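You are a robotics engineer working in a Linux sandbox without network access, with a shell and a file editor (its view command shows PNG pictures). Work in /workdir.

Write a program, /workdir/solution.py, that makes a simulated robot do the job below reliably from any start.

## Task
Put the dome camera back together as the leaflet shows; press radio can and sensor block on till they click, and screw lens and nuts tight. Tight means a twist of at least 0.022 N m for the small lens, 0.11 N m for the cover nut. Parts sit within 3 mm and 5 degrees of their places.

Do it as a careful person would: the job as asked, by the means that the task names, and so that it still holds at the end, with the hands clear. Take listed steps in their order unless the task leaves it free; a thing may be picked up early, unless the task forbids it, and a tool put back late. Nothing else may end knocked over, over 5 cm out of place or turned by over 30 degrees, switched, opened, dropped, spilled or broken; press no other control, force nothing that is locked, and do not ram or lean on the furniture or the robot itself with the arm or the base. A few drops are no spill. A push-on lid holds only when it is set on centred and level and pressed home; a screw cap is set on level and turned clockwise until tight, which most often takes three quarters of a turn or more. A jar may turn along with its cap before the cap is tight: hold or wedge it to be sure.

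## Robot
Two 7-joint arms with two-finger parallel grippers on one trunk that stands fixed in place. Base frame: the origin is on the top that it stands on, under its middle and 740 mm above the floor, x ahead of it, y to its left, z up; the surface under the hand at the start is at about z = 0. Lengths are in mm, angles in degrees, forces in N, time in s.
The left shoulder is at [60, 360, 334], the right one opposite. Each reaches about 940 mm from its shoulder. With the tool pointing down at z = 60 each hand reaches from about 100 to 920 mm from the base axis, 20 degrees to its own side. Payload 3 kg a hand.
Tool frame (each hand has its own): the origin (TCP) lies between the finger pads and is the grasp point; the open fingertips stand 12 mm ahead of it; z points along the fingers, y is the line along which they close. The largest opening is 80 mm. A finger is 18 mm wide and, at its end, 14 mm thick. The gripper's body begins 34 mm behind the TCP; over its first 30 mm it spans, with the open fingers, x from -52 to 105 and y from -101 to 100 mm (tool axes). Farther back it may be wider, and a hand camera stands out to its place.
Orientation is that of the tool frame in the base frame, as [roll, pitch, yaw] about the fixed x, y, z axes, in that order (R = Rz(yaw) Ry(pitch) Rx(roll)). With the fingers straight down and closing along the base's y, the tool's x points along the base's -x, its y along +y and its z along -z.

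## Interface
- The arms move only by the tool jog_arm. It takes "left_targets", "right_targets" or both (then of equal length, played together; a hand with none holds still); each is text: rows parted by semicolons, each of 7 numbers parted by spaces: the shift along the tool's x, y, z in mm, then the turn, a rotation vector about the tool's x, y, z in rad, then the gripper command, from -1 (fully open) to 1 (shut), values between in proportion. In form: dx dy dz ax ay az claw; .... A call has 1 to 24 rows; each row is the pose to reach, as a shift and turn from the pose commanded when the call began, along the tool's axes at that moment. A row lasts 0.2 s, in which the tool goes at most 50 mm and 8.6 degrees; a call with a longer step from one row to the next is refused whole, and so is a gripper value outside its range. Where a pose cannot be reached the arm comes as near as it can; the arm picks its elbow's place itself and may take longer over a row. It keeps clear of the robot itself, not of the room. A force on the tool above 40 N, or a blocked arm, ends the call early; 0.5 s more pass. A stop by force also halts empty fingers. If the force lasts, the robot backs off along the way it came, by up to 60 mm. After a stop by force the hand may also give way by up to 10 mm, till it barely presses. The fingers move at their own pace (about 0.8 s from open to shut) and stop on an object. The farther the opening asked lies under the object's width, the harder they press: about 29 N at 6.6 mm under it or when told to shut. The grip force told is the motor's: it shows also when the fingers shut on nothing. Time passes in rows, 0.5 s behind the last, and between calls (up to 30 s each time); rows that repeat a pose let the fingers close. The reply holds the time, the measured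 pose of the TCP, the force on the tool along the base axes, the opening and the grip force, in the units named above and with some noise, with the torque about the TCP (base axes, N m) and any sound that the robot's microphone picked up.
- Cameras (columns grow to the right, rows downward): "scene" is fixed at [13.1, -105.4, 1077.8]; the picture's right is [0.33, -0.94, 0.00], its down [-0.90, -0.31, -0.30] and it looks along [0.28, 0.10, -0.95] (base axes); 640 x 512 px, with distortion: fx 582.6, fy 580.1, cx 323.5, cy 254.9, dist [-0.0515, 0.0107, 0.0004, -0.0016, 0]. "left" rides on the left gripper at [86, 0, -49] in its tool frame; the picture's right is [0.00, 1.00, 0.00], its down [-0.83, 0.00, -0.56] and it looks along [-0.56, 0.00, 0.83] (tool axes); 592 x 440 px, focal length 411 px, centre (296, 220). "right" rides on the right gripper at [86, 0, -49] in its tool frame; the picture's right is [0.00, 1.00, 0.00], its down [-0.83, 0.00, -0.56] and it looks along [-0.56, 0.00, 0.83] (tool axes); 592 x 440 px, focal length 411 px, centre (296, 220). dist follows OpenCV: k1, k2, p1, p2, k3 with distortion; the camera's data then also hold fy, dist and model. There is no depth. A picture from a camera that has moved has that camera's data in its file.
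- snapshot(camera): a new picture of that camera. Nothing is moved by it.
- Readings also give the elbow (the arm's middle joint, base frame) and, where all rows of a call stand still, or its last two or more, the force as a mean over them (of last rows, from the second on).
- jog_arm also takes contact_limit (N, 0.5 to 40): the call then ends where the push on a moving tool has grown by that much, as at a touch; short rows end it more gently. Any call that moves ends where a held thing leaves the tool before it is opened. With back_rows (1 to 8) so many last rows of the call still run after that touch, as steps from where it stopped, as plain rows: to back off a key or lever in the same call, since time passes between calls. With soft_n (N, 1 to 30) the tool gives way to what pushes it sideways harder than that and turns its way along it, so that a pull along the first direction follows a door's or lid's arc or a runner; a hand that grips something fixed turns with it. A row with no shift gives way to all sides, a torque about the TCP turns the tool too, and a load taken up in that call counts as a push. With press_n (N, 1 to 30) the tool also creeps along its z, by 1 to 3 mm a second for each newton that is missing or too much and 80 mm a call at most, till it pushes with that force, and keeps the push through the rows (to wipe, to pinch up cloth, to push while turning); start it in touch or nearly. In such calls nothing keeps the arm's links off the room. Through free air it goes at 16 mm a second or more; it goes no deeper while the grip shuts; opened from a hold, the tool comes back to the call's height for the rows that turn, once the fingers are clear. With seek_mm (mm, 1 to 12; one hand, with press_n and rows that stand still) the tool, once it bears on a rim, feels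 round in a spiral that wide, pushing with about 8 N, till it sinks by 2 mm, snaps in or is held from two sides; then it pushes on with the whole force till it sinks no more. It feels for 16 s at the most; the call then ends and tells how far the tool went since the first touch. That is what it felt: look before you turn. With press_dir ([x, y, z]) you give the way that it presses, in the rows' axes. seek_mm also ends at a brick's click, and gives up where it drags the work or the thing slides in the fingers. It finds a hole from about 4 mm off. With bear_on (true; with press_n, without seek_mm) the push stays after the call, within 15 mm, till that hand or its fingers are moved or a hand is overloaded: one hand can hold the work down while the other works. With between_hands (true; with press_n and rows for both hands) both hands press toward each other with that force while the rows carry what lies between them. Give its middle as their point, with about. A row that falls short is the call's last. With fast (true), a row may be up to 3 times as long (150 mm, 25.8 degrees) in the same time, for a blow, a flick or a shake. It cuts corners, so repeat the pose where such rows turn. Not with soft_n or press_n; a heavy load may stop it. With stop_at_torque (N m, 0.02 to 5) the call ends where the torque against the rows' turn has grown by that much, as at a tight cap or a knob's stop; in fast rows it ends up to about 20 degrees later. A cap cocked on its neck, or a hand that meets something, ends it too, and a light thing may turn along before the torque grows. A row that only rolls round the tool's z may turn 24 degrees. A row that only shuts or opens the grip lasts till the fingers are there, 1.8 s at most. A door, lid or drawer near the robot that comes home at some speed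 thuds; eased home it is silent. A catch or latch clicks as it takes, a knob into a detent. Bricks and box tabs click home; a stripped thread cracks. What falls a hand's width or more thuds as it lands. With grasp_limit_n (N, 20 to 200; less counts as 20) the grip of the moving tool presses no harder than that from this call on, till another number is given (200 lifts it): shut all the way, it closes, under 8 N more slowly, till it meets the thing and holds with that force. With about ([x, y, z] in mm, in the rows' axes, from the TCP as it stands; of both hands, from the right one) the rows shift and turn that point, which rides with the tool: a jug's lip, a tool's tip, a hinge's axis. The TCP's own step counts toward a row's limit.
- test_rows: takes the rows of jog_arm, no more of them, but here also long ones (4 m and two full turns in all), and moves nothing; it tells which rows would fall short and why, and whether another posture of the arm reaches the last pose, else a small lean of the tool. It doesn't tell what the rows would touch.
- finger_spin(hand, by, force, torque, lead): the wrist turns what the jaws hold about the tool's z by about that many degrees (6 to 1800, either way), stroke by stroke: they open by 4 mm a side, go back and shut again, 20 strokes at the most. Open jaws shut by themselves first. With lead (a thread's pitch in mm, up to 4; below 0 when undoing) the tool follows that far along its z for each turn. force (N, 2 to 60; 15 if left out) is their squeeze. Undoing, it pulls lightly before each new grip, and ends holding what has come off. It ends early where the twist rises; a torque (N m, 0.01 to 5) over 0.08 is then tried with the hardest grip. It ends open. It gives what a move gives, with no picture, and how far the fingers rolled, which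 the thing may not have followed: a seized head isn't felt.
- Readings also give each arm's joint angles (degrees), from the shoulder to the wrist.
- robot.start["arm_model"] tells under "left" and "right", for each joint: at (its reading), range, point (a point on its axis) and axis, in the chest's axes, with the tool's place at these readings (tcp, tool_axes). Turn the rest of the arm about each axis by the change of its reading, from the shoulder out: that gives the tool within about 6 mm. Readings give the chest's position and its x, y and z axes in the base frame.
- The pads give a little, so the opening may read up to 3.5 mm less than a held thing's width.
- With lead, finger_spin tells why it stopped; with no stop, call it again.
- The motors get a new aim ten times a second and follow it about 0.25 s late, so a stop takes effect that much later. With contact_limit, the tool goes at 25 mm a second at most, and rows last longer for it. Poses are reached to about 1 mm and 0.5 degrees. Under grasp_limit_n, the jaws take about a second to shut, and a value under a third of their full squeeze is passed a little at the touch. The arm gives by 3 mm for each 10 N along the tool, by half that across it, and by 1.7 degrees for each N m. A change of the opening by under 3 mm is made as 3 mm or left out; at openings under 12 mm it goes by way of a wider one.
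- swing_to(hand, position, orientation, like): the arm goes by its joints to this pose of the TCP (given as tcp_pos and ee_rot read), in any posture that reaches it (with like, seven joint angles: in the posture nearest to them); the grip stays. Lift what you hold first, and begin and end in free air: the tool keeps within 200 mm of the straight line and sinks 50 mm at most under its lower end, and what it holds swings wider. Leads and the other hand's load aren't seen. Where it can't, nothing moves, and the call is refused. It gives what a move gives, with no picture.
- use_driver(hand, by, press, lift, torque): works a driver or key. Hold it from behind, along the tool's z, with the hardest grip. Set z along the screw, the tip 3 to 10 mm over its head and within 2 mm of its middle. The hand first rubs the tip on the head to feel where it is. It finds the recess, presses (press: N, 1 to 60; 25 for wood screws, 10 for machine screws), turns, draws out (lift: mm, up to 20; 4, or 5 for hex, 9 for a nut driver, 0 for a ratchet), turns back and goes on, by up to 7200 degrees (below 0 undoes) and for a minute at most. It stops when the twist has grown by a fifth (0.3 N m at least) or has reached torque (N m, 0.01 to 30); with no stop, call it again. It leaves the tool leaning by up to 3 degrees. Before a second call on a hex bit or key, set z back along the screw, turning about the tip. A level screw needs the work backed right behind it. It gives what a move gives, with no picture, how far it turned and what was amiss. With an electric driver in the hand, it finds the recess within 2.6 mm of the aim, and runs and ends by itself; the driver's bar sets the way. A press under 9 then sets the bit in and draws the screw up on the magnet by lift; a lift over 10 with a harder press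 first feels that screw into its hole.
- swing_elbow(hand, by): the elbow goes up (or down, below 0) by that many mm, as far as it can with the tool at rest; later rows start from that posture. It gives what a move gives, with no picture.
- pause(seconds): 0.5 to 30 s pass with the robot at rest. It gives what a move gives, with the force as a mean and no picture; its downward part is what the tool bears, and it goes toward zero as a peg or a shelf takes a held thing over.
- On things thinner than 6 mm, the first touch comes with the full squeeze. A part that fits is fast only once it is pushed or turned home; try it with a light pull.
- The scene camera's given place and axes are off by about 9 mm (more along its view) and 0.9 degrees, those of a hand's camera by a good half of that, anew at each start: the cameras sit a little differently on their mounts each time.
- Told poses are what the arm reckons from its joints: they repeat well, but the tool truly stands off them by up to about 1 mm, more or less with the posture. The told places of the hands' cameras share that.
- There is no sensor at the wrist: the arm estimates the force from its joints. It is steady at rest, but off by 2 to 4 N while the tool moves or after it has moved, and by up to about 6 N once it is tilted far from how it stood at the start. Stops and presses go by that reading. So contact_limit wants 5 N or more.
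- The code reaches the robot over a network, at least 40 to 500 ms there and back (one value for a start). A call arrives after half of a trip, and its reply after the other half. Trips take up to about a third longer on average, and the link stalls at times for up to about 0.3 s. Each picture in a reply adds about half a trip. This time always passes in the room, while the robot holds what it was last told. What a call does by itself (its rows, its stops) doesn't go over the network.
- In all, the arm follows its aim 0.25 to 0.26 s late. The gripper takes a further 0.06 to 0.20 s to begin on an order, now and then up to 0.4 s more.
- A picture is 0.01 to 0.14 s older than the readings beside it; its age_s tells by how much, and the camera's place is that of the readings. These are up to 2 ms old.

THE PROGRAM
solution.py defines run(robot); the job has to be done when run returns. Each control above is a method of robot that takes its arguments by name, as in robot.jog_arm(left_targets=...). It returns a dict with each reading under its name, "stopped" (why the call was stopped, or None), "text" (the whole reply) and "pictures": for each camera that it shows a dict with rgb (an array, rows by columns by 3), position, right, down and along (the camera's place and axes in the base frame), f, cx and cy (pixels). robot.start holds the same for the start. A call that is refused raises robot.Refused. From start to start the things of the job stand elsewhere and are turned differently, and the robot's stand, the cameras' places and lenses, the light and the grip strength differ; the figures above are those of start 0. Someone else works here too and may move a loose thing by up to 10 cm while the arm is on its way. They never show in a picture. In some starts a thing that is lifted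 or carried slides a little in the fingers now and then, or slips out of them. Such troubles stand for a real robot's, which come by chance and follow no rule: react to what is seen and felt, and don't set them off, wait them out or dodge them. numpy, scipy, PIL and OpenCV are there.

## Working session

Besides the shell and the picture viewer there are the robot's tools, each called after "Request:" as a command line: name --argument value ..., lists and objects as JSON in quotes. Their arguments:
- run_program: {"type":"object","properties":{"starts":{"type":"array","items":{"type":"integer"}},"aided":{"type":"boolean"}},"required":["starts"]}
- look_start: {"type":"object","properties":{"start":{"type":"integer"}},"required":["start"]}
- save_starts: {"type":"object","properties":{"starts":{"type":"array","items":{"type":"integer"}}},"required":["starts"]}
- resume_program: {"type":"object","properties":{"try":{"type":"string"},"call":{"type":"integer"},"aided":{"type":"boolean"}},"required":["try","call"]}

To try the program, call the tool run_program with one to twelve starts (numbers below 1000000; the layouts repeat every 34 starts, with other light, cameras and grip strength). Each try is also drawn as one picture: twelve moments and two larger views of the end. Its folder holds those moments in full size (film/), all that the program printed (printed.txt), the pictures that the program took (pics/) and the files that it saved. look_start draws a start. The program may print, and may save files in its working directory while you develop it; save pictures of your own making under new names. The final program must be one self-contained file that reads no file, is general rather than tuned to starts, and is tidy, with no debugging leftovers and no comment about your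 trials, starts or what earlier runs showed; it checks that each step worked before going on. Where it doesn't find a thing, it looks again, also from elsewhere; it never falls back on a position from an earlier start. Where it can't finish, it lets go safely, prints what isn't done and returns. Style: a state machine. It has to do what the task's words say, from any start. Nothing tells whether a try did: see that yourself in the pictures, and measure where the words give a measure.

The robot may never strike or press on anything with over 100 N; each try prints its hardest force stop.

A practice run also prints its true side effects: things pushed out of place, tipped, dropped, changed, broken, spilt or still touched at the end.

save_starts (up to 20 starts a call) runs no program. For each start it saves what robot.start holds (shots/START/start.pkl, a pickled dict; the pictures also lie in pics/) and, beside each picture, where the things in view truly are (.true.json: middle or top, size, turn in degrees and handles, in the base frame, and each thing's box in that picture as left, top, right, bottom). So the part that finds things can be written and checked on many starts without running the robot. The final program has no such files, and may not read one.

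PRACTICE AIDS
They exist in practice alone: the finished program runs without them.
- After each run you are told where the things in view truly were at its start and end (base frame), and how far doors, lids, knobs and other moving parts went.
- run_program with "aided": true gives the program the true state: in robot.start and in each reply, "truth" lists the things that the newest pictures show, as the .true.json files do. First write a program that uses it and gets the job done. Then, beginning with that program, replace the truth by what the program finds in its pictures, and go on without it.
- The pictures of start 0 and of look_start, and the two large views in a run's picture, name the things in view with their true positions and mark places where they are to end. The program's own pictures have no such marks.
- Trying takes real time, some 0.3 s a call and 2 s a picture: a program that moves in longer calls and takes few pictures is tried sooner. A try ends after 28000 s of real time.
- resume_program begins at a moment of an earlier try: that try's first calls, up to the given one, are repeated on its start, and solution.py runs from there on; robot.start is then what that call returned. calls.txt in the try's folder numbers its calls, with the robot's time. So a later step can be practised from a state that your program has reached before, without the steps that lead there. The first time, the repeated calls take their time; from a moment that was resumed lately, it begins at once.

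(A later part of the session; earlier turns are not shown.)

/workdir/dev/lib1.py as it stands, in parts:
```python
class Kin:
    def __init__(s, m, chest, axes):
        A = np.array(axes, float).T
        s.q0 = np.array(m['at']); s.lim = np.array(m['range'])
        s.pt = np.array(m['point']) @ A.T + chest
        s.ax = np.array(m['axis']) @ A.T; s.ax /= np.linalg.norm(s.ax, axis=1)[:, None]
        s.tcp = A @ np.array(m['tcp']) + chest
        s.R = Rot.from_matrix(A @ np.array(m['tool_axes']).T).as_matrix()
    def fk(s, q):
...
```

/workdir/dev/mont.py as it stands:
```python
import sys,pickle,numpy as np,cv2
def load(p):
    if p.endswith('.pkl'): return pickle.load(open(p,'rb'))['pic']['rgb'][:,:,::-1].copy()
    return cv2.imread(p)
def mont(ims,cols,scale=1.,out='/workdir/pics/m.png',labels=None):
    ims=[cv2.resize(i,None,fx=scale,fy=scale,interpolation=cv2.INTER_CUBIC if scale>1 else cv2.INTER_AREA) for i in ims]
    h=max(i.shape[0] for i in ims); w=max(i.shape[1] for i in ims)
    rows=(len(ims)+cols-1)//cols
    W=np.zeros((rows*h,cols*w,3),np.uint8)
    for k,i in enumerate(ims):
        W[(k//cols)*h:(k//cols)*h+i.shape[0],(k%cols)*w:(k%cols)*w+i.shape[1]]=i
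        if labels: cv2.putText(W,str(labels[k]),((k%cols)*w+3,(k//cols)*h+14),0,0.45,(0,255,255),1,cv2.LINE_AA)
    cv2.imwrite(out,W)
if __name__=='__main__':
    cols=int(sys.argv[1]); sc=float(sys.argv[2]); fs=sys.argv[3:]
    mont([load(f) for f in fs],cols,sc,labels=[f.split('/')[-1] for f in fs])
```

View /workdir/pics/m.png

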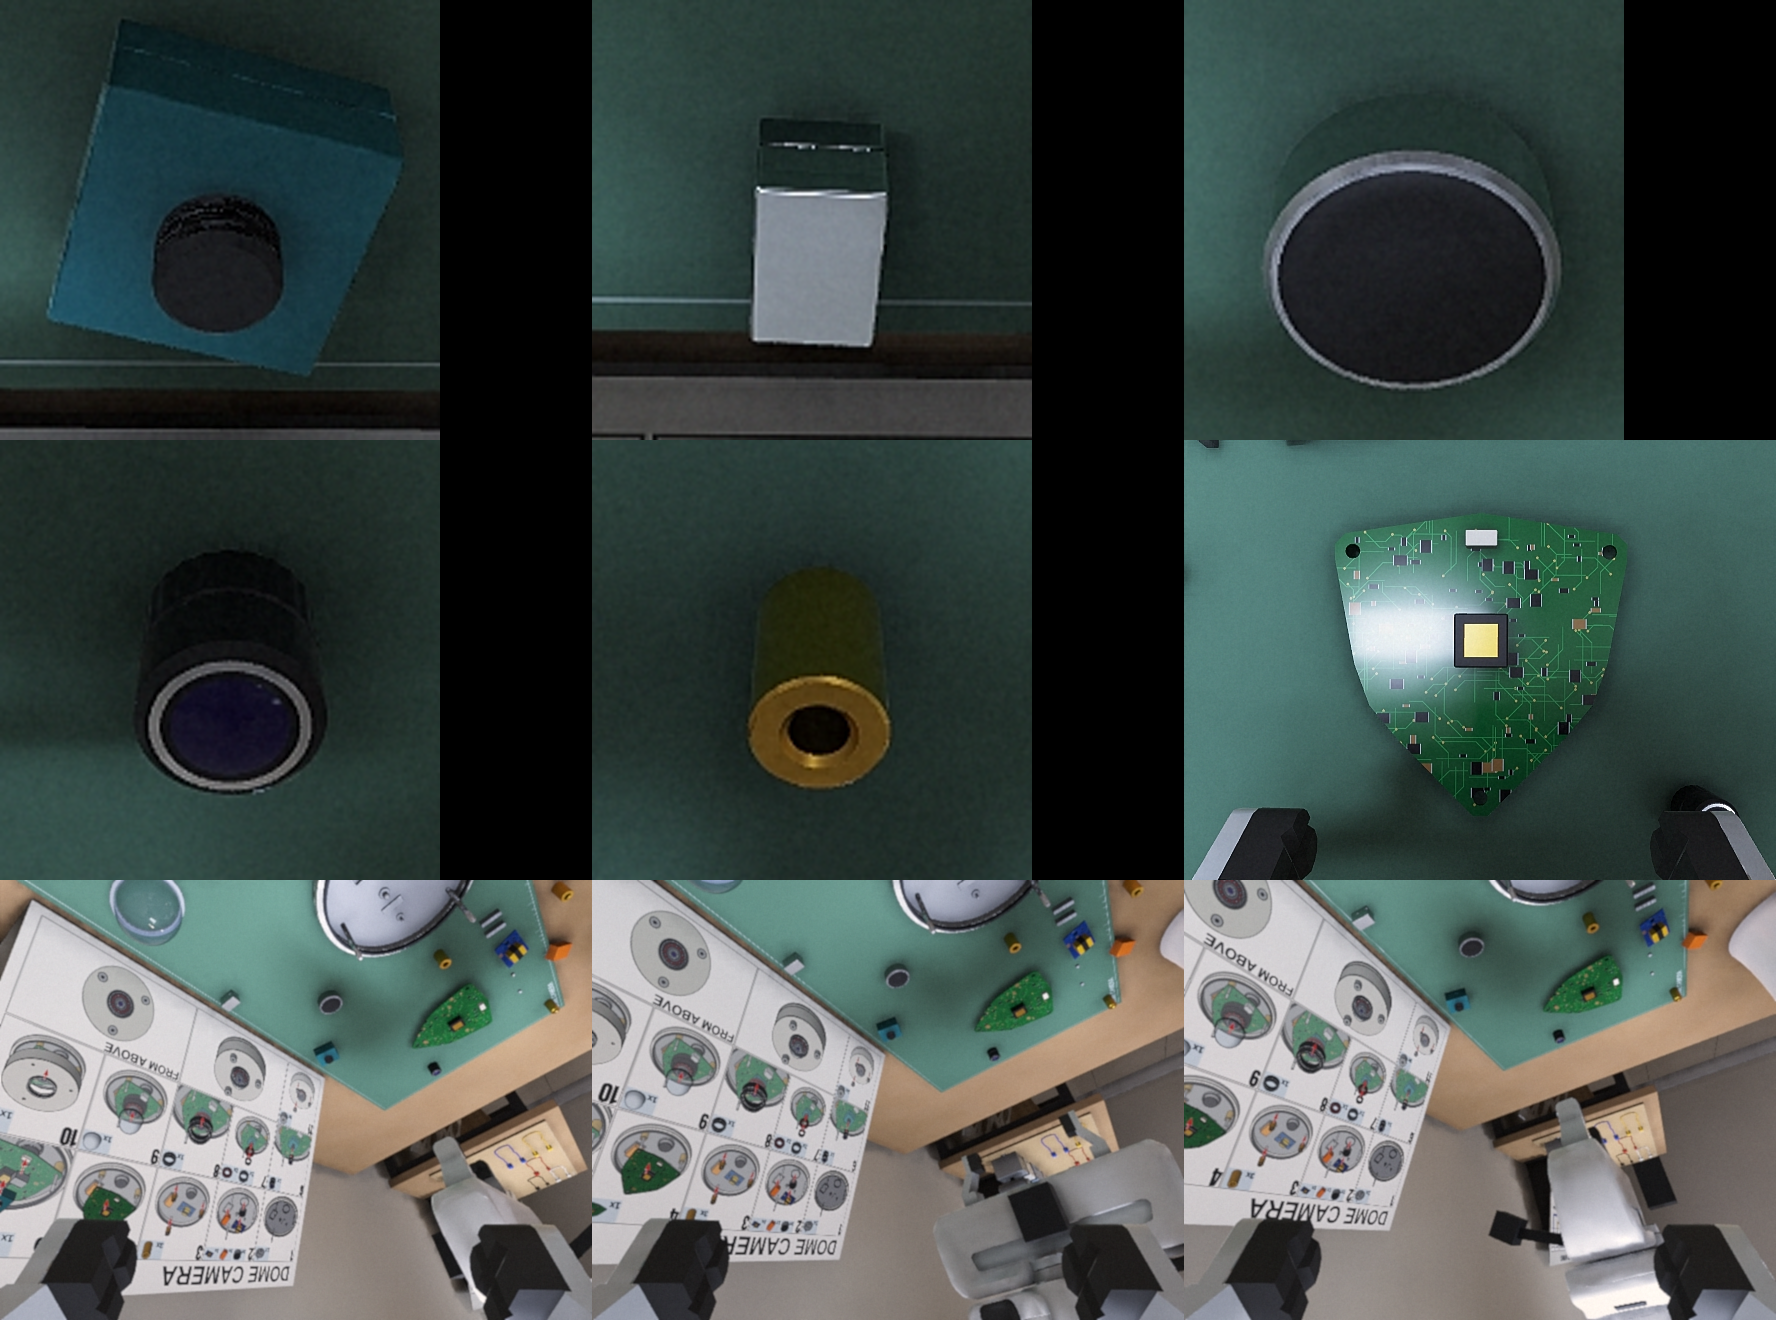

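```bash
cd /workdir/dev; cat > geo.py <<'E'
import pickle,numpy as np,cv2,json
np.set_printoptions(precision=1,suppress=True,linewidth=160)
def P(p):
    if p.endswith('.pkl'): return pickle.load(open(p,'rb'))['pic']
    d=json.load(open(p[:-4]+'.json')); d={k:np.array(v) if isinstance(v,list) else v for k,v in d.items()}; d['rgb']=cv2.imread(p)[:,:,::-1]; return d
def ray(p,u,v):
    d=p['along']+p['right']*(u-p['cx'])/p['f']+p['down']*(v-p['cy'])/p['f']; return p['position'],d/np.linalg.norm(d)
def onz(p,u,v,z):
    o,d=ray(p,u,v); return o+d*(z-o[2])/d[2]
def tri(*a):
    A=np.zeros((3,3));b=np.zeros(3)
    for p,u,v in a:
        o,d=ray(p,u,v);M=np.eye(3)-np.outer(d,d);A+=M;b+=M@o
    return np.linalg.solve(A,b)
E
python3 - <<'E'
from geo import *
r='/workdir/runs/006_start0/'
a,b,c=[P(r+f'stand{i}.pkl') for i in(1,2,3)]
print('bracket corners',tri((a,302,222),(b,260,179),(c,260,201)),tri((a,329,270),(b,333,179),(c,333,201)))
print('boom foot',tri((a,225,290),(b,296,262),(c,296,262)))
print('disc front',onz(b,296,155,0),onz(c,296,130,0))
print('wall',onz(b,486,260,-740),onz(b,455,435,-740))
print('table back edge',onz(b,100,257,0))
print('robot base', onz(a,415,354,0),onz(a,320,408,0),onz(b,28,258,0),onz(b,0,140,0))
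for u,v in [(160,435),(190,435),(200,435)]: 
    o,d=ray(a,u,v); print('boom',o+d*(-o[1]/d[1]))
d=P('/workdir/shots/0/pics/000_right.png'); print('back edge',onz(d,200,147,0),'leaflet rear',onz(d,360,142,0))
d=P('/workdir/shots/0/pics/000_left.png'); print('back edge',onz(d,400,289,0),'leaflet',onz(d,207,143,0),onz(d,225,286,0),'mat',onz(d,406,137,8), onz(d,552,290,0))
d=P('/workdir/runs/004_start0/all.pkl'); e=P('/workdir/runs/006_start0/hand2.pkl')
print('leaflet top',tri((d,592-1406/2.5,440-62/2.5),(P('/workdir/shots/0/pics/000_right.png'),441,310)), 'foot', onz(d,592-1391/2.5,440-1012/2.5,0),onz(d,592-63/2.5,440-994/2.5,0))
E
```

```text
bracket corners [77.5 23.9 94.8] [ 72.8 -27.2  90.3]
boom foot [  1.2   0.2 101. ]
disc front [49.4 -1.   0. ] [48.7  0.1  0. ]
wall [-694.9 -654.1 -740. ] [-1824.2  -790.5  -740. ]
table back edge [-73.1 215.8   0. ]
robot base [  69.1 -273.1    0. ] [ -85.5 -316.5    0. ] [-74.3 295.8   0. ] [ 65.1 270.1   0. ]
boom [-27.7   0.  200.4]
boom [ -4.9   0.  206.5]
boom [  2.3   0.  208.5]
back edge [ 724.  -316.9    0. ] leaflet rear [ 718.7 -157.8    0. ]
back edge [730.4 475.8   0. ] leaflet [529.  253.8   0. ] [724.  252.5   0. ] mat [519.9 450.4   8. ] [733.1 671.5   0. ]
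leaflet top [ 673.8 -164.3  266.2] foot [ 529.3 -167.1    0. ] [533.3 264.6   0. ]
```

```bash
mkdir -p /workdir/src; cd /workdir/src; cat > a_geom.py <<'E'
import math

import cv2
import numpy as np
from scipy.spatial.transform import Rotation

HANDS = ("left", "right")
X, Y, Z = np.eye(3)


# ---------------------------------------------------------------- geometry

def vec(*values):
    return np.array(values, float)


def norm(v):
    return np.linalg.norm(v, axis=-1)


def unit(v):
    return v / np.maximum(norm(v), 1e-9)[..., None]


def dot(a, b):
    return (a * b).sum(-1)


def wrap(angle, period=360.0):
    return (angle + period / 2) % period - period / 2


def turn(axis, degrees):
    return cv2.Rodrigues(np.asarray(axis, float) * math.radians(degrees))[0]


def rotvec(R):
    return Rotation.from_matrix(R).as_rotvec()


class Pose:
    """A rigid placement: position in mm and a rotation matrix."""

    def __init__(self, p=(0, 0, 0), R=None):
        self.p = np.array(p, float)
        self.R = np.eye(3) if R is None else np.array(R, float)

    def __mul__(self, other):
        return Pose(self.p + self.R @ other.p, self.R @ other.R)

    def __call__(self, points):
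        return np.asarray(points, float) @ self.R.T + self.p

    def inv(self):
        return Pose(-self.R.T @ self.p, self.R.T)

    def shifted(self, by):
        return Pose(self.p + by, self.R)

    def ahead(self, mm):
        return self.shifted(mm * self.R[:, 2])

    def nudged(self, step):
        """Shifted by step[:3] and turned about its own origin by step[3:] (rad), in the parent's axes."""
        return Pose(self.p + step[:3], cv2.Rodrigues(np.array(step[3:6], float))[0] @ self.R)

    def angle_to(self, other):
        return math.degrees(norm(rotvec(self.R.T @ other.R)))

    @property
    def yaw(self):
        return math.degrees(math.atan2(self.R[1, 0] - self.R[0, 1], self.R[0, 0] + self.R[1, 1]))

    @property
    def tilt(self):
        return math.degrees(math.acos(np.clip(self.R[2, 2], -1, 1)))


def flat(x, y, z, yaw=0.0):
    return Pose((x, y, z), turn(Z, yaw))


def pointing_down(yaw=0.0, pitch=0.0):
    """Tool axes with the fingers down; the hand's camera faces along yaw, and pitch lifts it."""
    return turn(Z, yaw) @ turn(Y, pitch) @ np.diag([-1.0, 1.0, -1.0])


def grid(xs, ys, zs):
    return np.stack(np.meshgrid(xs, ys, zs, indexing="ij"), -1).reshape(-1, 3).astype(float)
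E
cat > b_arm.py <<'E'


# ---------------------------------------------------------------- arm model

UPPER_ARM, FOREARM, ELBOW_STEP, WRIST_STEP, HAND_LENGTH = 316.0, 384.0, 82.5, 88.0, 207.0
FINGERTIP = 12.0

# Balls (x, y, z, radius) that cover the gripper's body and the wrist, in tool axes.
HAND_BALLS = np.vstack([
    np.c_[grid([-9, 9], np.linspace(-88, 88, 12), [-47]), np.full(24, 13.5)],
    np.c_[grid([0], np.linspace(-72, 72, 7), [-72]), np.full(7, 32.0)],
    np.c_[grid([-42], [-12, 12], [-48, -66, -82]), np.full(6, 12.5)],
    [[88, 0, -52, 20], [72, 0, -72, 14], [50, 0, -88, 14], [55, 0, -122, 32],
     [0, 0, -138, 47], [0, 0, -192, 48], [0, 0, -242, 48]]])


def finger_balls(gap):
    """Balls that cover both fingers at this opening, in tool axes."""
    rows = [(4, 8.5, 3.6), (10, 8.5, 3.6), (4, 2, 4), (11, 2, 4), (5, -6, 5), (13, -6, 5),
            (6, -16, 6), (16, -16, 6), (7, -27, 7), (19, -27, 7)]
    return np.array([(x * (9.5 - r), side * (gap / 2 + y), z, r)
                     for y, z, r in rows for x in (-1, 0, 1) for side in (-1, 1)])


def signed_angle(axis, a, b):
    return np.degrees(np.arctan2(dot(np.cross(a, b), axis), dot(a, b)))


class Arm:
    """Forward and closed-form inverse kinematics of one arm, and the balls that cover it."""

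    def __init__(self, model, chest):
        self.at = np.array(model["at"], float)
        self.range = np.array(model["range"], float)
        self.points = chest(model["point"])
        self.axes = unit(np.array(model["axis"]) @ chest.R.T)
        self.tool = chest * Pose(model["tcp"], Rotation.from_matrix(np.array(model["tool_axes"]).T).as_matrix())
        self.shoulder = self.points[0]
        self.side = float(np.sign(self.axes[0, 2]))
        self.zero = self.at - self._angles(list(self.axes), self.tool.R[:, 0])

    @staticmethod
    def _angles(axes, tool_x):
        chain = [X, *axes, tool_x]
        return np.stack([signed_angle(chain[i + 1], chain[i], chain[i + 2]) for i in range(7)], -1)

    def frames(self, q):
        """Joint points, joint axes, TCP and tool axes for each row of joint angles."""
        change = np.radians(np.atleast_2d(q) - self.at)
        R, t = np.tile(np.eye(3), (len(change), 1, 1)), np.zeros((len(change), 3))
        points, axes = [], []
        for i in range(7):
            points.append(R @ self.points[i] + t)
            axes.append(R @ self.axes[i])
            R = R @ Rotation.from_rotvec(change[:, i, None] * self.axes[i]).as_matrix()
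            t = points[-1] - R @ self.points[i]
        return np.stack(points, 1), np.stack(axes, 1), R @ self.tool.p + t, R @ self.tool.R

    def pose(self, q):
        _, _, p, R = self.frames(q)
        return Pose(p[0], R[0])

    def postures(self, pose, margin=4.0):
        """Joint angles that reach the pose, spread over the arm's redundancy."""
        along = pose.R[:, 2]
        hub = pose.p - HAND_LENGTH * along
        first = unit(np.cross(along, np.cross(hub - self.shoulder, along)))
        swivel = np.radians(np.r_[0.01, 3:360:6.0])[:, None]
        out = np.cos(swivel) * first + np.sin(swivel) * np.cross(along, first)
        out = np.vstack([out, out])
        branch = np.repeat([1.0, -1.0], len(swivel))
        reach = hub - WRIST_STEP * out - self.shoulder
        span, w, wrist_axis = norm(reach), unit(reach), np.cross(out, along)
        a, b = math.hypot(UPPER_ARM, ELBOW_STEP), math.hypot(FOREARM, ELBOW_STEP)
        with np.errstate(invalid="ignore", divide="ignore"):
            alpha = np.arccos((a * a + span ** 2 - b * b) / (2 * a * span)) + math.atan(ELBOW_STEP / UPPER_ARM)
            beta = np.arccos((b * b + span ** 2 - a * a) / (2 * b * span)) + math.atan(ELBOW_STEP / FOREARM)
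            lean = dot(w, wrist_axis)
            e1 = unit(wrist_axis - lean[:, None] * w)
            c = -lean / np.tan(beta) / np.sqrt(1 - lean ** 2)
            m = c[:, None] * e1 + (branch * np.sqrt(1 - c * c))[:, None] * np.cross(w, e1)
        upper = np.cos(alpha)[:, None] * w - np.sin(alpha)[:, None] * m
        fore = np.cos(beta)[:, None] * w + np.sin(beta)[:, None] * m
        found = []
        for flip in (1, -1):
            axes = [self.side * Z, flip * unit(np.cross(Z, upper)), self.side * upper, np.cross(w, m),
                    self.side * fore, wrist_axis, self.side * along]
            middle = self.range.mean(1)
            found.append(middle + wrap(self._angles(axes, pose.R[:, 0]) + self.zero - middle))
        q = np.vstack(found)
        q = q[np.isfinite(q).all(1)]
        return q[self.slack(q) >= margin]

    def slack(self, q):
        """Degrees left to the nearest joint stop."""
        return np.minimum(q - self.range[:, 0], self.range[:, 1] - q).min(-1)

    def balls(self, q, carried=HAND_BALLS):
        """Centres and radii of balls over the trunk end, the forearm and what rides on the tool."""
        P, W, tcp, R = self.frames(q)
        shoulder, elbow, wrist = P[:, 0], P[:, 3], P[:, 4]
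        upper, fore, aside = self.side * W[:, 2], self.side * W[:, 4], self.side * W[:, 5]
        bar = unit(np.cross(fore, np.cross(aside, fore)))
        links = [(shoulder - drop * Z, r) for drop, r in ((320, 80), (280, 72), (240, 66), (200, 62), (160, 60), (120, 60), (70, 60))]
        links += [(shoulder + s * W[:, 1], 58) for s in (-62, 0, 62)]
        links += [(shoulder + s * upper, 58) for s in (70, 130, 190, 250)]
        links += [(elbow + s * W[:, 3], 55) for s in (-56, 0, 56)]
        links += [(wrist - s * fore + t * bar, r) for s, t, r in
                  ((300, 0, 57), (235, 0, 56), (180, 45, 44), (130, 75, 36), (75, 85, 34), (0, 75, 50), (0, 0, 52))]
        centres = np.concatenate([np.stack([c for c, _ in links], 1),
                                  tcp[:, None] + carried[:, :3] @ R.transpose(0, 2, 1)], 1)
        return centres, np.r_[[r for _, r in links], carried[:, 3]]


TRUNK_END, FOREARM_END = slice(0, 12), slice(19, None)
E
cd ../dev; cat > t2.py <<'E'
import pickle,time
exec(open('../src/a_geom.py').read()); exec(open('../src/b_arm.py').read())
st=pickle.load(open('../shots/0/start.pkl','rb'))
ch=Pose(st['chest position'],np.array(st['chest axes']).T)
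A={h:Arm(st['arm_model'][h],ch) for h in HANDS}
np.set_printoptions(precision=1,suppress=True,linewidth=150)
for h,p in [('left',[300,45,40]),('right',[300,45,40]),('left',[211,405,18]),('left',[339,300,22]),('left',[339,300,140]),('right',[211,405,18])]:
    T=Pose(p,pointing_down(0)); t=time.time(); q=A[h].postures(T); t=time.time()-t
    _,_,pp,RR=A[h].frames(q)
    print(h,p,len(q),round(t,4),np.abs(pp-T.p).max(),np.abs(RR-T.R).max(), q[np.argmin(np.abs(q[:,2])+np.abs(q[:,4]))])
E
python3 t2.py
```

```text
left [300, 45, 40] 35 0.0011 0.08894346844880374 6.743515979663051e-05 [ 52.7  16.3   0.  154.9  -0.    8.8  52.7]
right [300, 45, 40] 31 0.0009 0.13675383186358658 8.276550114978786e-05 [ 59.3  22.7  -0.  141.4   0.   15.9  59.3]
left [211, 405, 18] 9 0.0008 0.08423822442364326 6.512869113097528e-05 [ -49.4   16.6   11.9  168.5 -144.3    5.8  106.5]
left [339, 300, 22] 43 0.0008 0.10183411489617811 6.660190122888714e-05 [  8.4  15.2  13.4 170.   36.3  -5.9 -14.8]
left [339, 300, 140] 4 0.0008 0.08174081206084338 4.6271281183092765e-05 [-49.8 -81.7  85.2 169.1  83.7  82.7 -38.8]
right [211, 405, 18] 11 0.0008 0.13101507548117297 0.00015549543910442436 [78.8 69.7 -0.  53.4  0.  56.8 78.8]
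```

```bash
cd /workdir/dev; cat > lib3.py <<'E'
import pickle
def box_distance(p, lo, hi):
    d = np.maximum(np.array(lo) - p, p - np.array(hi))
    return norm(np.maximum(d, 0)) + np.minimum(d.max(-1), 0)
class Room0:
    def __init__(s, base): s.base = base; s.top = 72.
    def distance(s, p):
        l = s.base.inv()(p); x, y, z = l[..., 0], l[..., 1], p[..., 2]
        leaflet = np.maximum.reduce([(229 - x) * 0.878 + z * 0.479, np.abs(y) - 213, z - 268])
        boom = np.hypot(p[..., 0] + 0.2 * np.maximum(z - 100, 0), p[..., 1]) - 22
        return np.minimum.reduce([z - s.top, leaflet, y + 640, 435 - x, boom, box_distance(p, (-110, -30, 0), (78, 30, 100)), box_distance(p, (-50, -50, 0), (50, 50, 45))])
class Dev3:
    def __init__(s, robot, base=None):
        s.r = robot; s.last = st = robot.start; s.grip = {'left': -1., 'right': -1.}
        m = st.get('arm_model') or ARM0
        ch = Pose(st['chest position'], np.array(st['chest axes']).T)
        s.A = {h: Arm(m[h], ch) for h in HANDS}
        s.T = {}
        for t in st.get('truth', []): s.T.setdefault(t['name'], []).append(t)
        if base is None:
            c = s.T['camera mainboard'][0]['centre']; base = (c[0] - 39, c[1] - 255)
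        s.room = Room0(flat(base[0], base[1], 0)); s.base = vec(base[0], base[1], 0)
    def pose(s, h): return Pose(s.last[h + '_tcp_pos'], Rotation.from_euler('xyz', s.last[h + '_ee_rot'], degrees=True).as_matrix())
    def q(s, h): return np.array(s.last[h + '_joint angles'])
    def st(s, h, tag=''):
        L = s.last
        print(tag, L['clock'], L[h + '_tcp_pos'], L[h + '_ee_rot'], 'q', L[h + '_joint angles'], 'F', L[h + '_wrist_force'], 'T', L[h + '_torque'], 'gap', L[h + '_finger_gap'], L[h + '_gripper_force'], {k: v for k, v in L.items() if not k.startswith(('left_', 'right_', 'chest', 'text', 'pictures', 'truth', 'clock', 'left joints', 'right joints', 'stops so', 'hardest')) and v})
    def jog(s, h, rows, **kw):
        s.last = s.r.jog_arm(**{h + '_targets': '; '.join(' '.join('%.5f' % v for v in r) for r in rows)}, **kw)
        return s.last
    def move(s, h, T, grip=None, step=40., hold=0, **kw):
        if grip is not None: s.grip[h] = grip
        D = s.pose(h).inv() * T; a = rotvec(D.R)
        n = max(1, math.ceil(max(norm(D.p) / step, math.degrees(norm(a)) / 8)))
        rows = [[*(D.p * (i + 1) / n), *(a * (i + 1) / n), s.grip[h]] for i in range(n)]
        s.jog(h, (rows + rows[-1:] * hold)[:24], **kw)
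        if s.last['stopped']: print('  stopped', s.last['stopped'])
    def clear(s, h, q):
        A = s.A[h]; o = 'left' if h == 'right' else 'right'
        c, r = A.balls(q, np.vstack([HAND_BALLS, finger_balls(80)[::4]]))
        oc, orad = s.A[o].balls(s.q(o))
        room = (s.room.distance(c[:, 7:]) - r[7:]).min(1)
        other = (norm(c[:, 10:, None] - oc[0][None, None]) - r[10:, None] - orad).min((1, 2))
        own = (norm(c[:, FOREARM_END, None] - c[:, None, TRUNK_END]) - r[FOREARM_END, None] - r[TRUNK_END]).min((1, 2))
        return np.minimum(room, np.minimum(other, own))
    def best(s, h, T):
        q = s.A[h].postures(T)
        if not len(q): return None
        c = s.clear(h, q)
        cost = np.abs(q[:, 2]) + np.abs(q[:, 4]) + 8 * np.maximum(0, 12 - s.A[h].slack(q)) + 5 * np.maximum(0, 30 - c)
        return q[np.argmin(cost + 1e4 * (c < 5))] if c.max() >= 5 else None
    def free(s, h, a, b):
        n = max(3, int(np.abs(a - b).max() / 4))
        c = s.clear(h, np.linspace(a, b, n))
        return c.min() > min(15, c[0] - 1, c[-1] - 1)
    def swq(s, h, q):
        q = np.array(q, float); q0 = s.q(h); path = [q]
        if not s.free(h, q0, q):
            rng = np.random.default_rng(0)
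            for i in range(300):
                v = np.clip((q + q0) / 2 + [0, -15, 0, -15, 0, 20, 0] + rng.normal(size=7) * (5 + i / 6), s.A[h].range[:, 0] + 5, s.A[h].range[:, 1] - 5)
                if s.clear(h, v)[0] > 20 and s.free(h, q0, v) and s.free(h, v, q): path = [v, q]; break
            else: print('no path'); return False
        for v in path:
            T = s.A[h].pose(v)
            try: s.last = s.r.swing_to(hand=h, position=T.p.tolist(), orientation=Rotation.from_matrix(T.R).as_euler('xyz', degrees=True).tolist(), like=v.tolist())
            except s.r.Refused as e: print('refused', h, T.p, e); return False
            if s.last['stopped']: print('  stopped', s.last['stopped']); return False
        return True
    def swing(s, h, T):
        q = s.best(h, T)
        if q is None: print('no posture', h, T.p); return False
        return s.swq(h, q)
    def park(s, h): return s.swq(h, [0, -30, 0, 120, 0, 90, 0])
    def begin(s):
        for h in HANDS:
            p = s.pose(h).p; s.move(h, Pose([min(p[0], 520), p[1], 400], pointing_down()))
        for h in HANDS: s.park(h)
    def view_pose(s, target, dist, R): return Pose(np.array(target) - R @ vec(-0.5624, 0, 0.8269) * dist - R @ vec(86, 0, -49), R)
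    def view(s, h, target, dist, R, name=None, up=110):
        T = s.view_pose(target, dist, R); p = s.pose(h)
        if p.p[2] < up - 3: s.move(h, p.shifted(Z * (up - p.p[2])))
        if not s.swing(h, T.shifted(Z * max(0, up - T.p[2]))): return
        if T.p[2] < up: s.move(h, T)
        s.last = s.r.pause(seconds=0.5)
        s.st(h, name); return s.snap(h, name)
    def snap(s, h, name=None):
        r = s.r.snapshot(camera=h); pic = r['pictures'][h]
        if name:
            d = {k: v for k, v in r.items() if k != 'pictures'}; d['pic'] = pic; d['hand'] = h; d['last'] = {k: v for k, v in s.last.items() if k != 'pictures'}
            pickle.dump(d, open(name + '.pkl', 'wb'))
        return pic
E
python3 -c "
import pickle; print('ARM0 =',pickle.load(open('/workdir/shots/0/start.pkl','rb'))['arm_model'])" > arm0.py
cat > e4.py <<'E'
def run(robot):
    d = Dev3(robot); d.begin()
    B = d.base + [0, 0, 25]
    for h, b in (('left', -50), ('right', 60)):
        for k, (yaw, pitch, dist) in enumerate([(b - 135, 0, 175), (b - 45, 0, 175), (b + 45, 0, 175), (b + 130, 0, 175), (b, 34, 190), (b, -15, 190), (b + 90, 30, 190), (b, 0, 280)]):
            d.view(h, B, dist, pointing_down(yaw, pitch), f'cal_{h}{k}')
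        T = Pose(d.base + [0, 0, 130], pointing_down())
        d.swing(h, T); d.st(h, 'swing')
        d.last = robot.pause(seconds=1); d.st(h, 'pause')
        for i in range(4): d.move(h, T); d.st(h, 'fix')
        for i in range(4): d.jog(h, [[0.3, 0, 0, 0, 0, 0, -1]] * 2); d.st(h, 'step')
        d.jog(h, [[0, 0, 8 * i, 0, 0, 0, -1] for i in range(1, 5)]); d.st(h, 'down')
        d.last = robot.pause(seconds=1); d.st(h, 'pause')
        for g in (0, 1, -1):
            d.jog(h, [[0, 0, 0, 0, 0, 0, g]]); d.st(h, 'grip'); d.snap(h, f'fing_{h}{g}')
        d.park(h)
    d.swing('right', Pose([380, -170, 330], pointing_down(90)))
    for k, yaw in enumerate([0, -90, 180]):
        d.swing('right', Pose([380, yaw and -170 or -171, 300], pointing_down(yaw + 90)))
        d.view('left', [380, -170, 350], 280, pointing_down(-90, -50), f'hand{k}')
E
cat ../src/a_geom.py ../src/b_arm.py arm0.py lib3.py e4.py > ../solution.py
```

```text
(no output)
```

Request:
run_program --starts '[0]' --aided true

```text
start 0: the program ran to its end; ended at 153 s after 106 calls; force stops 0; side effects: none; picture: runs/007_start0/film.png
truly, at the start (base frame, mm): power board middle [230.0, 241.0, 17.0], turned -82.0 degrees; desiccant block middle [184.0, 299.0, 12.0], turned -134.0 degrees; small loudspeaker middle [429.0, 120.0, 14.0], turned -167.0 degrees; brass spacer middle [302.0, 171.0, 18.0], turned 96.0 degrees; brass spacer middle [167.0, 206.0, 10.0], turned -107.0 degrees; brass spacer middle [211.0, 405.0, 18.0], turned -118.0 degrees; camera mainboard middle [339.0, 300.0, 20.0], turned -90.0 degrees; infrared ring middle [245.0, -90.0, 18.0], turned -90.0 degrees; lens hood middle [323.0, -125.0, 13.0], turned -152.0 degrees; black liner middle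 [385.0, -100.0, 20.0], turned -90.0 degrees; clear bubble middle [470.0, -100.0, 27.0], turned -90.0 degrees; dome cover middle [419.0, -295.0, 30.0], turned 45.0 degrees; radio can middle [501.0, 24.0, 14.0], turned -3.0 degrees; sensor block middle [487.0, 196.0, 19.0], turned -16.0 degrees; small lens middle [397.0, 387.0, 17.0], turned 159.0 degrees; cover nut middle [127.0, -86.0, 7.0], turned -65.0 degrees
truly, at the end (base frame, mm): power board middle [230.0, 241.0, 17.0], turned -82.0 degrees; desiccant block middle [184.0, 299.0, 12.0], turned -134.0 degrees; small loudspeaker middle [429.0, 120.0, 14.0], turned -167.0 degrees; brass spacer middle [302.0, 171.0, 18.0], turned 96.0 degrees; brass spacer middle [167.0, 206.0, 10.0], turned -107.0 degrees; brass spacer middle [211.0, 405.0, 18.0], turned -118.0 degrees; camera mainboard middle [339.0, 300.0, 20.0], turned -90.0 degrees; infrared ring middle [245.0, -90.0, 18.0], turned -90.0 degrees; lens hood middle [323.0, -125.0, 13.0], turned -152.0 degrees; black liner middle [385.0, -100.0, 20.0], turned -90.0 degrees; clear bubble middle [470.0, -100.0, 27.0], turned -90.0 degrees; dome cover middle [419.0, -295.0, 30.0], turned 45.0 degrees; radio can middle [501.0, 24.0, 14.0], turned -3.0 degrees; small lens middle [397.0, 387.0, 17.0], turned 159.0 degrees; cover nut middle [127.0, -86.0, 7.0], turned -65.0 degrees; cover nut middle [57.0, -130.0, 7.0], turned 59.0 degrees
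300.0, 44.4, 130.2] [179.5, 0.2, -179.9] q [56.7, 8.0, 2.5, 143.7, -0.5, 27.8, 59.5] F [-0.1, -1.5, 0.9] T [0.09, -0.09, 0.11] gap 79.9 0.0 {}
fix 116.3 [299.9, 44.7, 129.9] [-179.8, -0.1, 179.6] q [56.8, 8.3, 2.4, 143.1, -0.7, 28.8, 60.2] F [-0.4, -1.7, 0.4] T [0.09, -0.1, 0.09] gap 79.9 0.1 {}
fix 117.2 [299.6, 45.7, 129.9] [-179.8, -0.1, -179.9] q [56.8, 8.4, 2.5, 143.0, -0.7, 28.9, 59.8] F [0.1, -3.1, -0.1] T [0.25, -0.06, 0.11] gap 79.9 0.1 {}
fix 118.2 [300.9, 44.9, 129.9] [-179.8, -0.1, -179.9] q [56.7, 8.4, 2.5, 143.0, -0.7, 28.9, 59.6] F [0.2, -2.6, 0.2] T [0.18, -0.02, 0.05] gap 79.9 0.1 {}
step 119.3 [300.8, 44.9, 129.9] [-179.8, -0.1, -179.9] q [56.7, 8.4, 2.5, 143.0, -0.7, 28.9, 59.6] F [0.1, -2.5, 0.1] T [0.16, -0.05, 0.06] gap 79.9 0.0 {}
step 120.4 [299.7, 44.6, 129.7] [-179.8, -0.1, -179.9] q [56.7, 8.3, 2.5, 143.2, -0.7, 28.8, 59.7] F [0.0, -2.2, 0.4] T [0.17, -0.05, 0.05] gap 79.9 0.0 {}
step 121.5 [299.7, 44.5, 129.6] [-179.8, -0.1, -179.9] q [56.7, 8.3, 2.5, 143.1, -0.7, 28.8, 59.7] F [-0.1, -2.2, 0.4] T [0.15, -0.06, 0.07] gap 79.9 0.0 {}
step 122.6 [299.7, 44.5, 129.6] [-179.8, -0.1, -179.9] q [56.7, 8.3, 2.5, 143.1, -0.7, 28.8, 59.7] F [0.0, -2.1, 0.4] T [0.15, -0.05, 0.06] gap 79.9 0.1 {}
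down 124.1 [299.7, 45.0, 98.1] [-180.0, 0.2, -179.8] q [60.4, 13.1, -0.9, 143.1, 0.0, 23.7, 59.4] F [0.0, -2.3, -0.2] T [0.11, -0.05, 0.14] gap 79.9 0.1 {}
pause 125.9 [299.6, 45.0, 98.2] [-180.0, 0.3, -179.8] q [60.4, 13.1, -0.9, 143.2, -0.1, 23.6, 59.4] F [-0.1, -2.2, -0.2] T [0.1, -0.05, 0.14] gap 79.9 0.0 {}
grip 127.2 [299.6, 45.0, 98.2] [-180.0, 0.3, -179.8] q [60.4, 13.1, -0.9, 143.2, -0.1, 23.6, 59.4] F [-0.1, -2.3, -0.3] T [0.11, -0.07, 0.13] gap 40.0 0.0 {}
grip 129.0 [299.6, 45.0, 98.1] [-180.0, 0.3, -179.8] q [60.4, 13.1, -0.9, 143.2, -0.1, 23.6, 59.4] F [-0.1, -2.3, -0.2] T [0.12, -0.05, 0.14] gap 0.0 22.6 {}
grip 130.9 [299.6, 45.0, 98.1] [-180.0, 0.3, -179.8] q [60.4, 13.1, -0.9, 143.2, -0.1, 23.6, 59.4] F [-0.1, -2.2, -0.2] T [0.12, -0.08, 0.13] gap 79.6 0.1 {}
hand0 142.0 [380.3, 15.7, 412.6] [-179.9, 49.8, 90.1] q [93.4, -46.7, -50.6, 151.4, 1.7, 24.6, -49.8] F [3.1, -2.0, -2.1] T [0.23, 0.31, -0.39] gap 79.9 0.1 {}
hand1 147.5 [380.3, 15.8, 412.6] [-179.9, 49.8, 90.1] q [93.4, -46.7, -50.6, 151.4, 1.7, 24.6, -49.8] F [3.0, -2.0, -2.1] T [0.23, 0.31, -0.39] gap 79.9 0.1 {}
hand2 152.7 [380.3, 15.8, 412.6] [-179.9, 49.8, 90.1] q [93.4, -46.7, -50.6, 151.4, 1.7, 24.6, -49.8] F [3.0, -2.0, -2.2] T [0.22, 0.3, -0.39] gap 79.9 0.0 {}
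```

```bash
cd /workdir; R=$(ls -d runs/* | tail -1); cd $R; cut -c1-190 printed.txt | sed 's/ T \[.*gap/ gap/' | head -52;  python3 ../../dev/mont.py 3 1.05 hand0.pkl hand1.pkl hand2.pkl fing_left-1.pkl fing_left0.pkl fing_left1.pkl
```

```text
cal_left0 10.7 [312.1, 44.3, 120.9] [-179.9, 0.0, -5.0] q [39.8, 1.2, 11.5, 155.6, -0.8, 23.3, -133.0] F [0.4, 0.6, -0.8] gap 79.9 0.0 {}
cal_left1 15.3 [301.4, 57.8, 120.6] [180.0, 0.1, 84.8] q [39.3, -1.1, 12.2, 158.8, 0.6, 22.2, -44.3] F [-1.2, 0.1, -1.5] gap 79.9 0.0 {}
cal_left2 19.9 [287.7, 46.3, 120.4] [180.0, 0.0, 174.8] q [38.4, -1.0, 15.7, 158.6, 0.6, 22.3, 48.5] F [0.4, -0.1, -1.1] gap 79.9 0.1 {}
cal_left3 26.2 [297.4, 32.4, 120.5] [180.0, 0.0, -100.0] q [141.9, 17.9, -80.9, 153.3, 38.3, 29.3, 106.8] F [-0.6, 0.5, -0.6] gap 79.9 0.0 {}
cal_left4 32.5 [327.8, 11.9, 126.4] [-179.8, -34.0, 130.1] q [47.3, 19.8, 4.7, 123.2, -0.1, 71.1, 2.4] F [-1.0, 2.2, -0.8] gap 79.9 0.0 {}
cal_left5 36.6 [268.7, 81.7, 123.8] [-179.9, 15.0, 129.8] q [71.6, -6.0, -31.8, 170.1, -51.6, 0.5, 40.9] F [1.3, 0.5, -1.3] gap 79.9 0.0 {}
cal_left6 41.3 [327.2, 68.3, 129.3] [-179.8, -30.1, -140.1] q [62.5, 2.6, -23.0, 150.5, 47.3, 43.8, 39.8] F [1.6, 1.0, -1.7] gap 79.9 0.0 {}
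cal_left7 44.9 [253.8, 99.9, 207.2] [-179.8, 0.1, 130.1] q [52.5, -28.3, 0.9, 167.6, 0.9, 40.6, 2.7] F [0.0, 0.9, -1.9] gap 79.9 0.1 {}
swing 47.3 [300.2, 45.1, 129.8] [180.0, -0.1, 180.0] q [49.4, -1.5, 3.3, 157.0, 0.4, 24.6, 52.3] F [0.7, 1.7, -1.7] gap 79.9 0.1 {}
pause 49.0 [300.2, 45.3, 130.0] [180.0, -0.1, 179.8] q [49.4, -1.6, 3.3, 157.1, 0.4, 24.6, 52.2] F [0.7, 1.8, -1.5] gap 79.9 0.0 {}
fix 49.9 [300.1, 45.3, 130.0] [180.0, -0.1, -179.6] q [49.4, -1.6, 3.3, 157.1, 0.4, 24.6, 52.7] F [0.5, 1.7, -1.4] gap 79.9 0.0 {}
fix 50.9 [299.5, 44.3, 130.0] [180.0, -0.1, 179.8] q [49.5, -1.5, 3.4, 157.0, 0.4, 24.6, 52.4] F [0.8, 1.5, -1.6] gap 79.9 0.0 {}
fix 51.8 [300.1, 44.7, 129.6] [179.8, 0.4, 179.9] q [49.3, -1.5, 3.4, 157.1, -0.7, 24.4, 53.3] F [0.8, 1.6, -1.3] gap 79.9 0.0 {}
fix 52.7 [300.1, 45.3, 130.8] [-180.0, -0.1, 179.8] q [49.4, -1.8, 3.3, 157.1, 0.5, 24.7, 52.1] F [0.3, 1.3, -1.4] gap 79.9 0.0 {}
step 53.8 [300.0, 45.3, 130.7] [-180.0, -0.1, 179.8] q [49.4, -1.8, 3.4, 157.1, 0.4, 24.7, 52.2] F [0.4, 1.4, -1.4] gap 79.9 0.0 {}
step 54.9 [300.0, 45.3, 130.7] [-180.0, -0.1, 179.8] q [49.4, -1.8, 3.3, 157.1, 0.4, 24.7, 52.2] F [0.4, 1.3, -1.5] gap 79.9 0.1 {}
step 56.0 [299.2, 44.9, 130.9] [-180.0, -0.1, 179.8] q [49.4, -1.8, 3.4, 157.1, 0.4, 24.7, 52.3] F [0.5, 1.3, -1.2] gap 79.9 0.1 {}
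step 57.1 [299.2, 44.9, 130.9] [-180.0, -0.1, 179.8] q [49.4, -1.8, 3.4, 157.1, 0.4, 24.7, 52.3] F [0.5, 1.3, -1.2] gap 79.9 0.1 {}
down 58.7 [299.1, 45.1, 98.6] [-180.0, -0.1, 179.9] q [49.1, 4.3, 3.5, 156.9, -0.5, 18.8, 52.9] F [-0.2, 1.0, -1.1] gap 79.9 0.0 {}
pause 60.4 [299.0, 45.1, 98.7] [-180.0, -0.1, 179.9] q [49.2, 4.3, 3.5, 157.0, -0.5, 18.8, 52.9] F [-0.2, 1.0, -1.1] gap 79.9 0.0 {}
grip 61.7 [299.0, 45.1, 98.7] [-180.0, -0.1, 179.9] q [49.2, 4.3, 3.5, 157.0, -0.5, 18.8, 52.9] F [-0.2, 1.0, -1.1] gap 40.0 0.1 {}
grip 63.4 [299.0, 45.1, 98.7] [-180.0, -0.1, 179.8] q [49.2, 4.3, 3.5, 157.0, -0.5, 18.8, 52.9] F [-0.1, 1.0, -1.1] gap 0.0 22.6 {}
grip 65.2 [299.0, 45.1, 98.6] [-180.0, -0.1, -179.7] q [49.2, 4.3, 3.5, 157.0, -0.5, 18.8, 53.4] F [0.0, 1.4, -1.0] gap 79.9 0.1 {}
cal_right0 75.0 [296.4, 57.3, 120.5] [180.0, -0.1, 105.0] q [-5.3, 25.0, 61.9, 139.2, -40.1, 35.3, -196.4] F [0.9, -1.6, 1.2] gap 79.9 0.0 {}
cal_right1 84.1 [287.9, 42.1, 120.9] [180.0, 0.2, -164.9] q [59.2, 8.5, 1.2, 145.0, -0.7, 26.4, 45.9] F [0.3, -0.9, 0.4] gap 79.9 0.0 {}
cal_right2 88.7 [302.7, 33.2, 120.3] [-180.0, 0.2, -75.2] q [56.7, 8.6, 1.5, 145.0, -0.3, 26.3, -46.3] F [1.2, -0.8, 0.4] gap 79.9 0.0 {}
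cal_right3 93.2 [312.4, 47.2, 120.7] [179.7, 0.1, 9.9] q [56.2, 10.7, 1.9, 141.4, -0.9, 28.1, -131.0] F [0.3, -1.8, 1.3] gap 79.9 0.1 {}
cal_right4 98.7 [321.3, 82.5, 126.6] [179.9, -33.9, -120.1] q [59.8, 30.1, -0.3, 105.8, 0.0, 77.9, -0.4] F [1.0, -1.1, -0.6] gap 79.9 0.1 {}
cal_right5 103.0 [276.2, 3.6, 124.4] [180.0, 15.0, -119.9] q [55.7, 2.5, 3.7, 161.0, 1.2, 1.5, -1.9] F [1.8, 0.4, 0.6] gap 79.9 0.1 {}
cal_right6 106.6 [268.4, 62.7, 129.2] [179.8, -29.9, -29.8] q [88.0, 12.6, -16.9, 137.1, -38.3, 44.2, -47.8] F [1.3, -1.6, 1.2] gap 79.9 0.0 {}
cal_right7 110.2 [264.3, -17.2, 207.7] [-179.9, -0.1, -120.1] q [59.9, -13.8, -0.7, 154.6, -0.4, 39.2, -0.4] F [1.8, -1.6, -0.7] gap 79.9 0.1 {}
swing 112.8 [299.9, 45.4, 130.2] [-179.8, -0.1, 180.0] q [56.8, 8.3, 2.5, 143.1, -0.7, 28.9, 59.9] F [-0.4, -0.5, 0.8] gap 79.9 0.1 {}
pause 114.5 [300.0, 45.4, 130.0] [-179.8, -0.1, -179.9] q [56.8, 8.3, 2.5, 143.1, -0.7, 28.9, 59.7] F [-0.4, -1.1, -0.3] gap 79.9 0.0 {}
fix 115.4 [300.0, 44.4, 130.2] [179.5, 0.2, -179.9] q [56.7, 8.0, 2.5, 143.7, -0.5, 27.8, 59.5] F [-0.1, -1.5, 0.9] gap 79.9 0.0 {}
fix 116.3 [299.9, 44.7, 129.9] [-179.8, -0.1, 179.6] q [56.8, 8.3, 2.4, 143.1, -0.7, 28.8, 60.2] F [-0.4, -1.7, 0.4] gap 79.9 0.1 {}
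fix 117.2 [299.6, 45.7, 129.9] [-179.8, -0.1, -179.9] q [56.8, 8.4, 2.5, 143.0, -0.7, 28.9, 59.8] F [0.1, -3.1, -0.1] gap 79.9 0.1 {}
fix 118.2 [300.9, 44.9, 129.9] [-179.8, -0.1, -179.9] q [56.7, 8.4, 2.5, 143.0, -0.7, 28.9, 59.6] F [0.2, -2.6, 0.2] gap 79.9 0.1 {}
step 119.3 [300.8, 44.9, 129.9] [-179.8, -0.1, -179.9] q [56.7, 8.4, 2.5, 143.0, -0.7, 28.9, 59.6] F [0.1, -2.5, 0.1] gap 79.9 0.0 {}
step 120.4 [299.7, 44.6, 129.7] [-179.8, -0.1, -179.9] q [56.7, 8.3, 2.5, 143.2, -0.7, 28.8, 59.7] F [0.0, -2.2, 0.4] gap 79.9 0.0 {}
step 121.5 [299.7, 44.5, 129.6] [-179.8, -0.1, -179.9] q [56.7, 8.3, 2.5, 143.1, -0.7, 28.8, 59.7] F [-0.1, -2.2, 0.4] gap 79.9 0.0 {}
step 122.6 [299.7, 44.5, 129.6] [-179.8, -0.1, -179.9] q [56.7, 8.3, 2.5, 143.1, -0.7, 28.8, 59.7] F [0.0, -2.1, 0.4] gap 79.9 0.1 {}
down 124.1 [299.7, 45.0, 98.1] [-180.0, 0.2, -179.8] q [60.4, 13.1, -0.9, 143.1, 0.0, 23.7, 59.4] F [0.0, -2.3, -0.2] gap 79.9 0.1 {}
pause 125.9 [299.6, 45.0, 98.2] [-180.0, 0.3, -179.8] q [60.4, 13.1, -0.9, 143.2, -0.1, 23.6, 59.4] F [-0.1, -2.2, -0.2] gap 79.9 0.0 {}
grip 127.2 [299.6, 45.0, 98.2] [-180.0, 0.3, -179.8] q [60.4, 13.1, -0.9, 143.2, -0.1, 23.6, 59.4] F [-0.1, -2.3, -0.3] gap 40.0 0.0 {}
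grip 129.0 [299.6, 45.0, 98.1] [-180.0, 0.3, -179.8] q [60.4, 13.1, -0.9, 143.2, -0.1, 23.6, 59.4] F [-0.1, -2.3, -0.2] gap 0.0 22.6 {}
grip 130.9 [299.6, 45.0, 98.1] [-180.0, 0.3, -179.8] q [60.4, 13.1, -0.9, 143.2, -0.1, 23.6, 59.4] F [-0.1, -2.2, -0.2] gap 79.6 0.1 {}
hand0 142.0 [380.3, 15.7, 412.6] [-179.9, 49.8, 90.1] q [93.4, -46.7, -50.6, 151.4, 1.7, 24.6, -49.8] F [3.1, -2.0, -2.1] gap 79.9 0.1 {}
hand1 147.5 [380.3, 15.8, 412.6] [-179.9, 49.8, 90.1] q [93.4, -46.7, -50.6, 151.4, 1.7, 24.6, -49.8] F [3.0, -2.0, -2.1] gap 79.9 0.1 {}
hand2 152.7 [380.3, 15.8, 412.6] [-179.9, 49.8, 90.1] q [93.4, -46.7, -50.6, 151.4, 1.7, 24.6, -49.8] F [3.0, -2.0, -2.2] gap 79.9 0.0 {}
```

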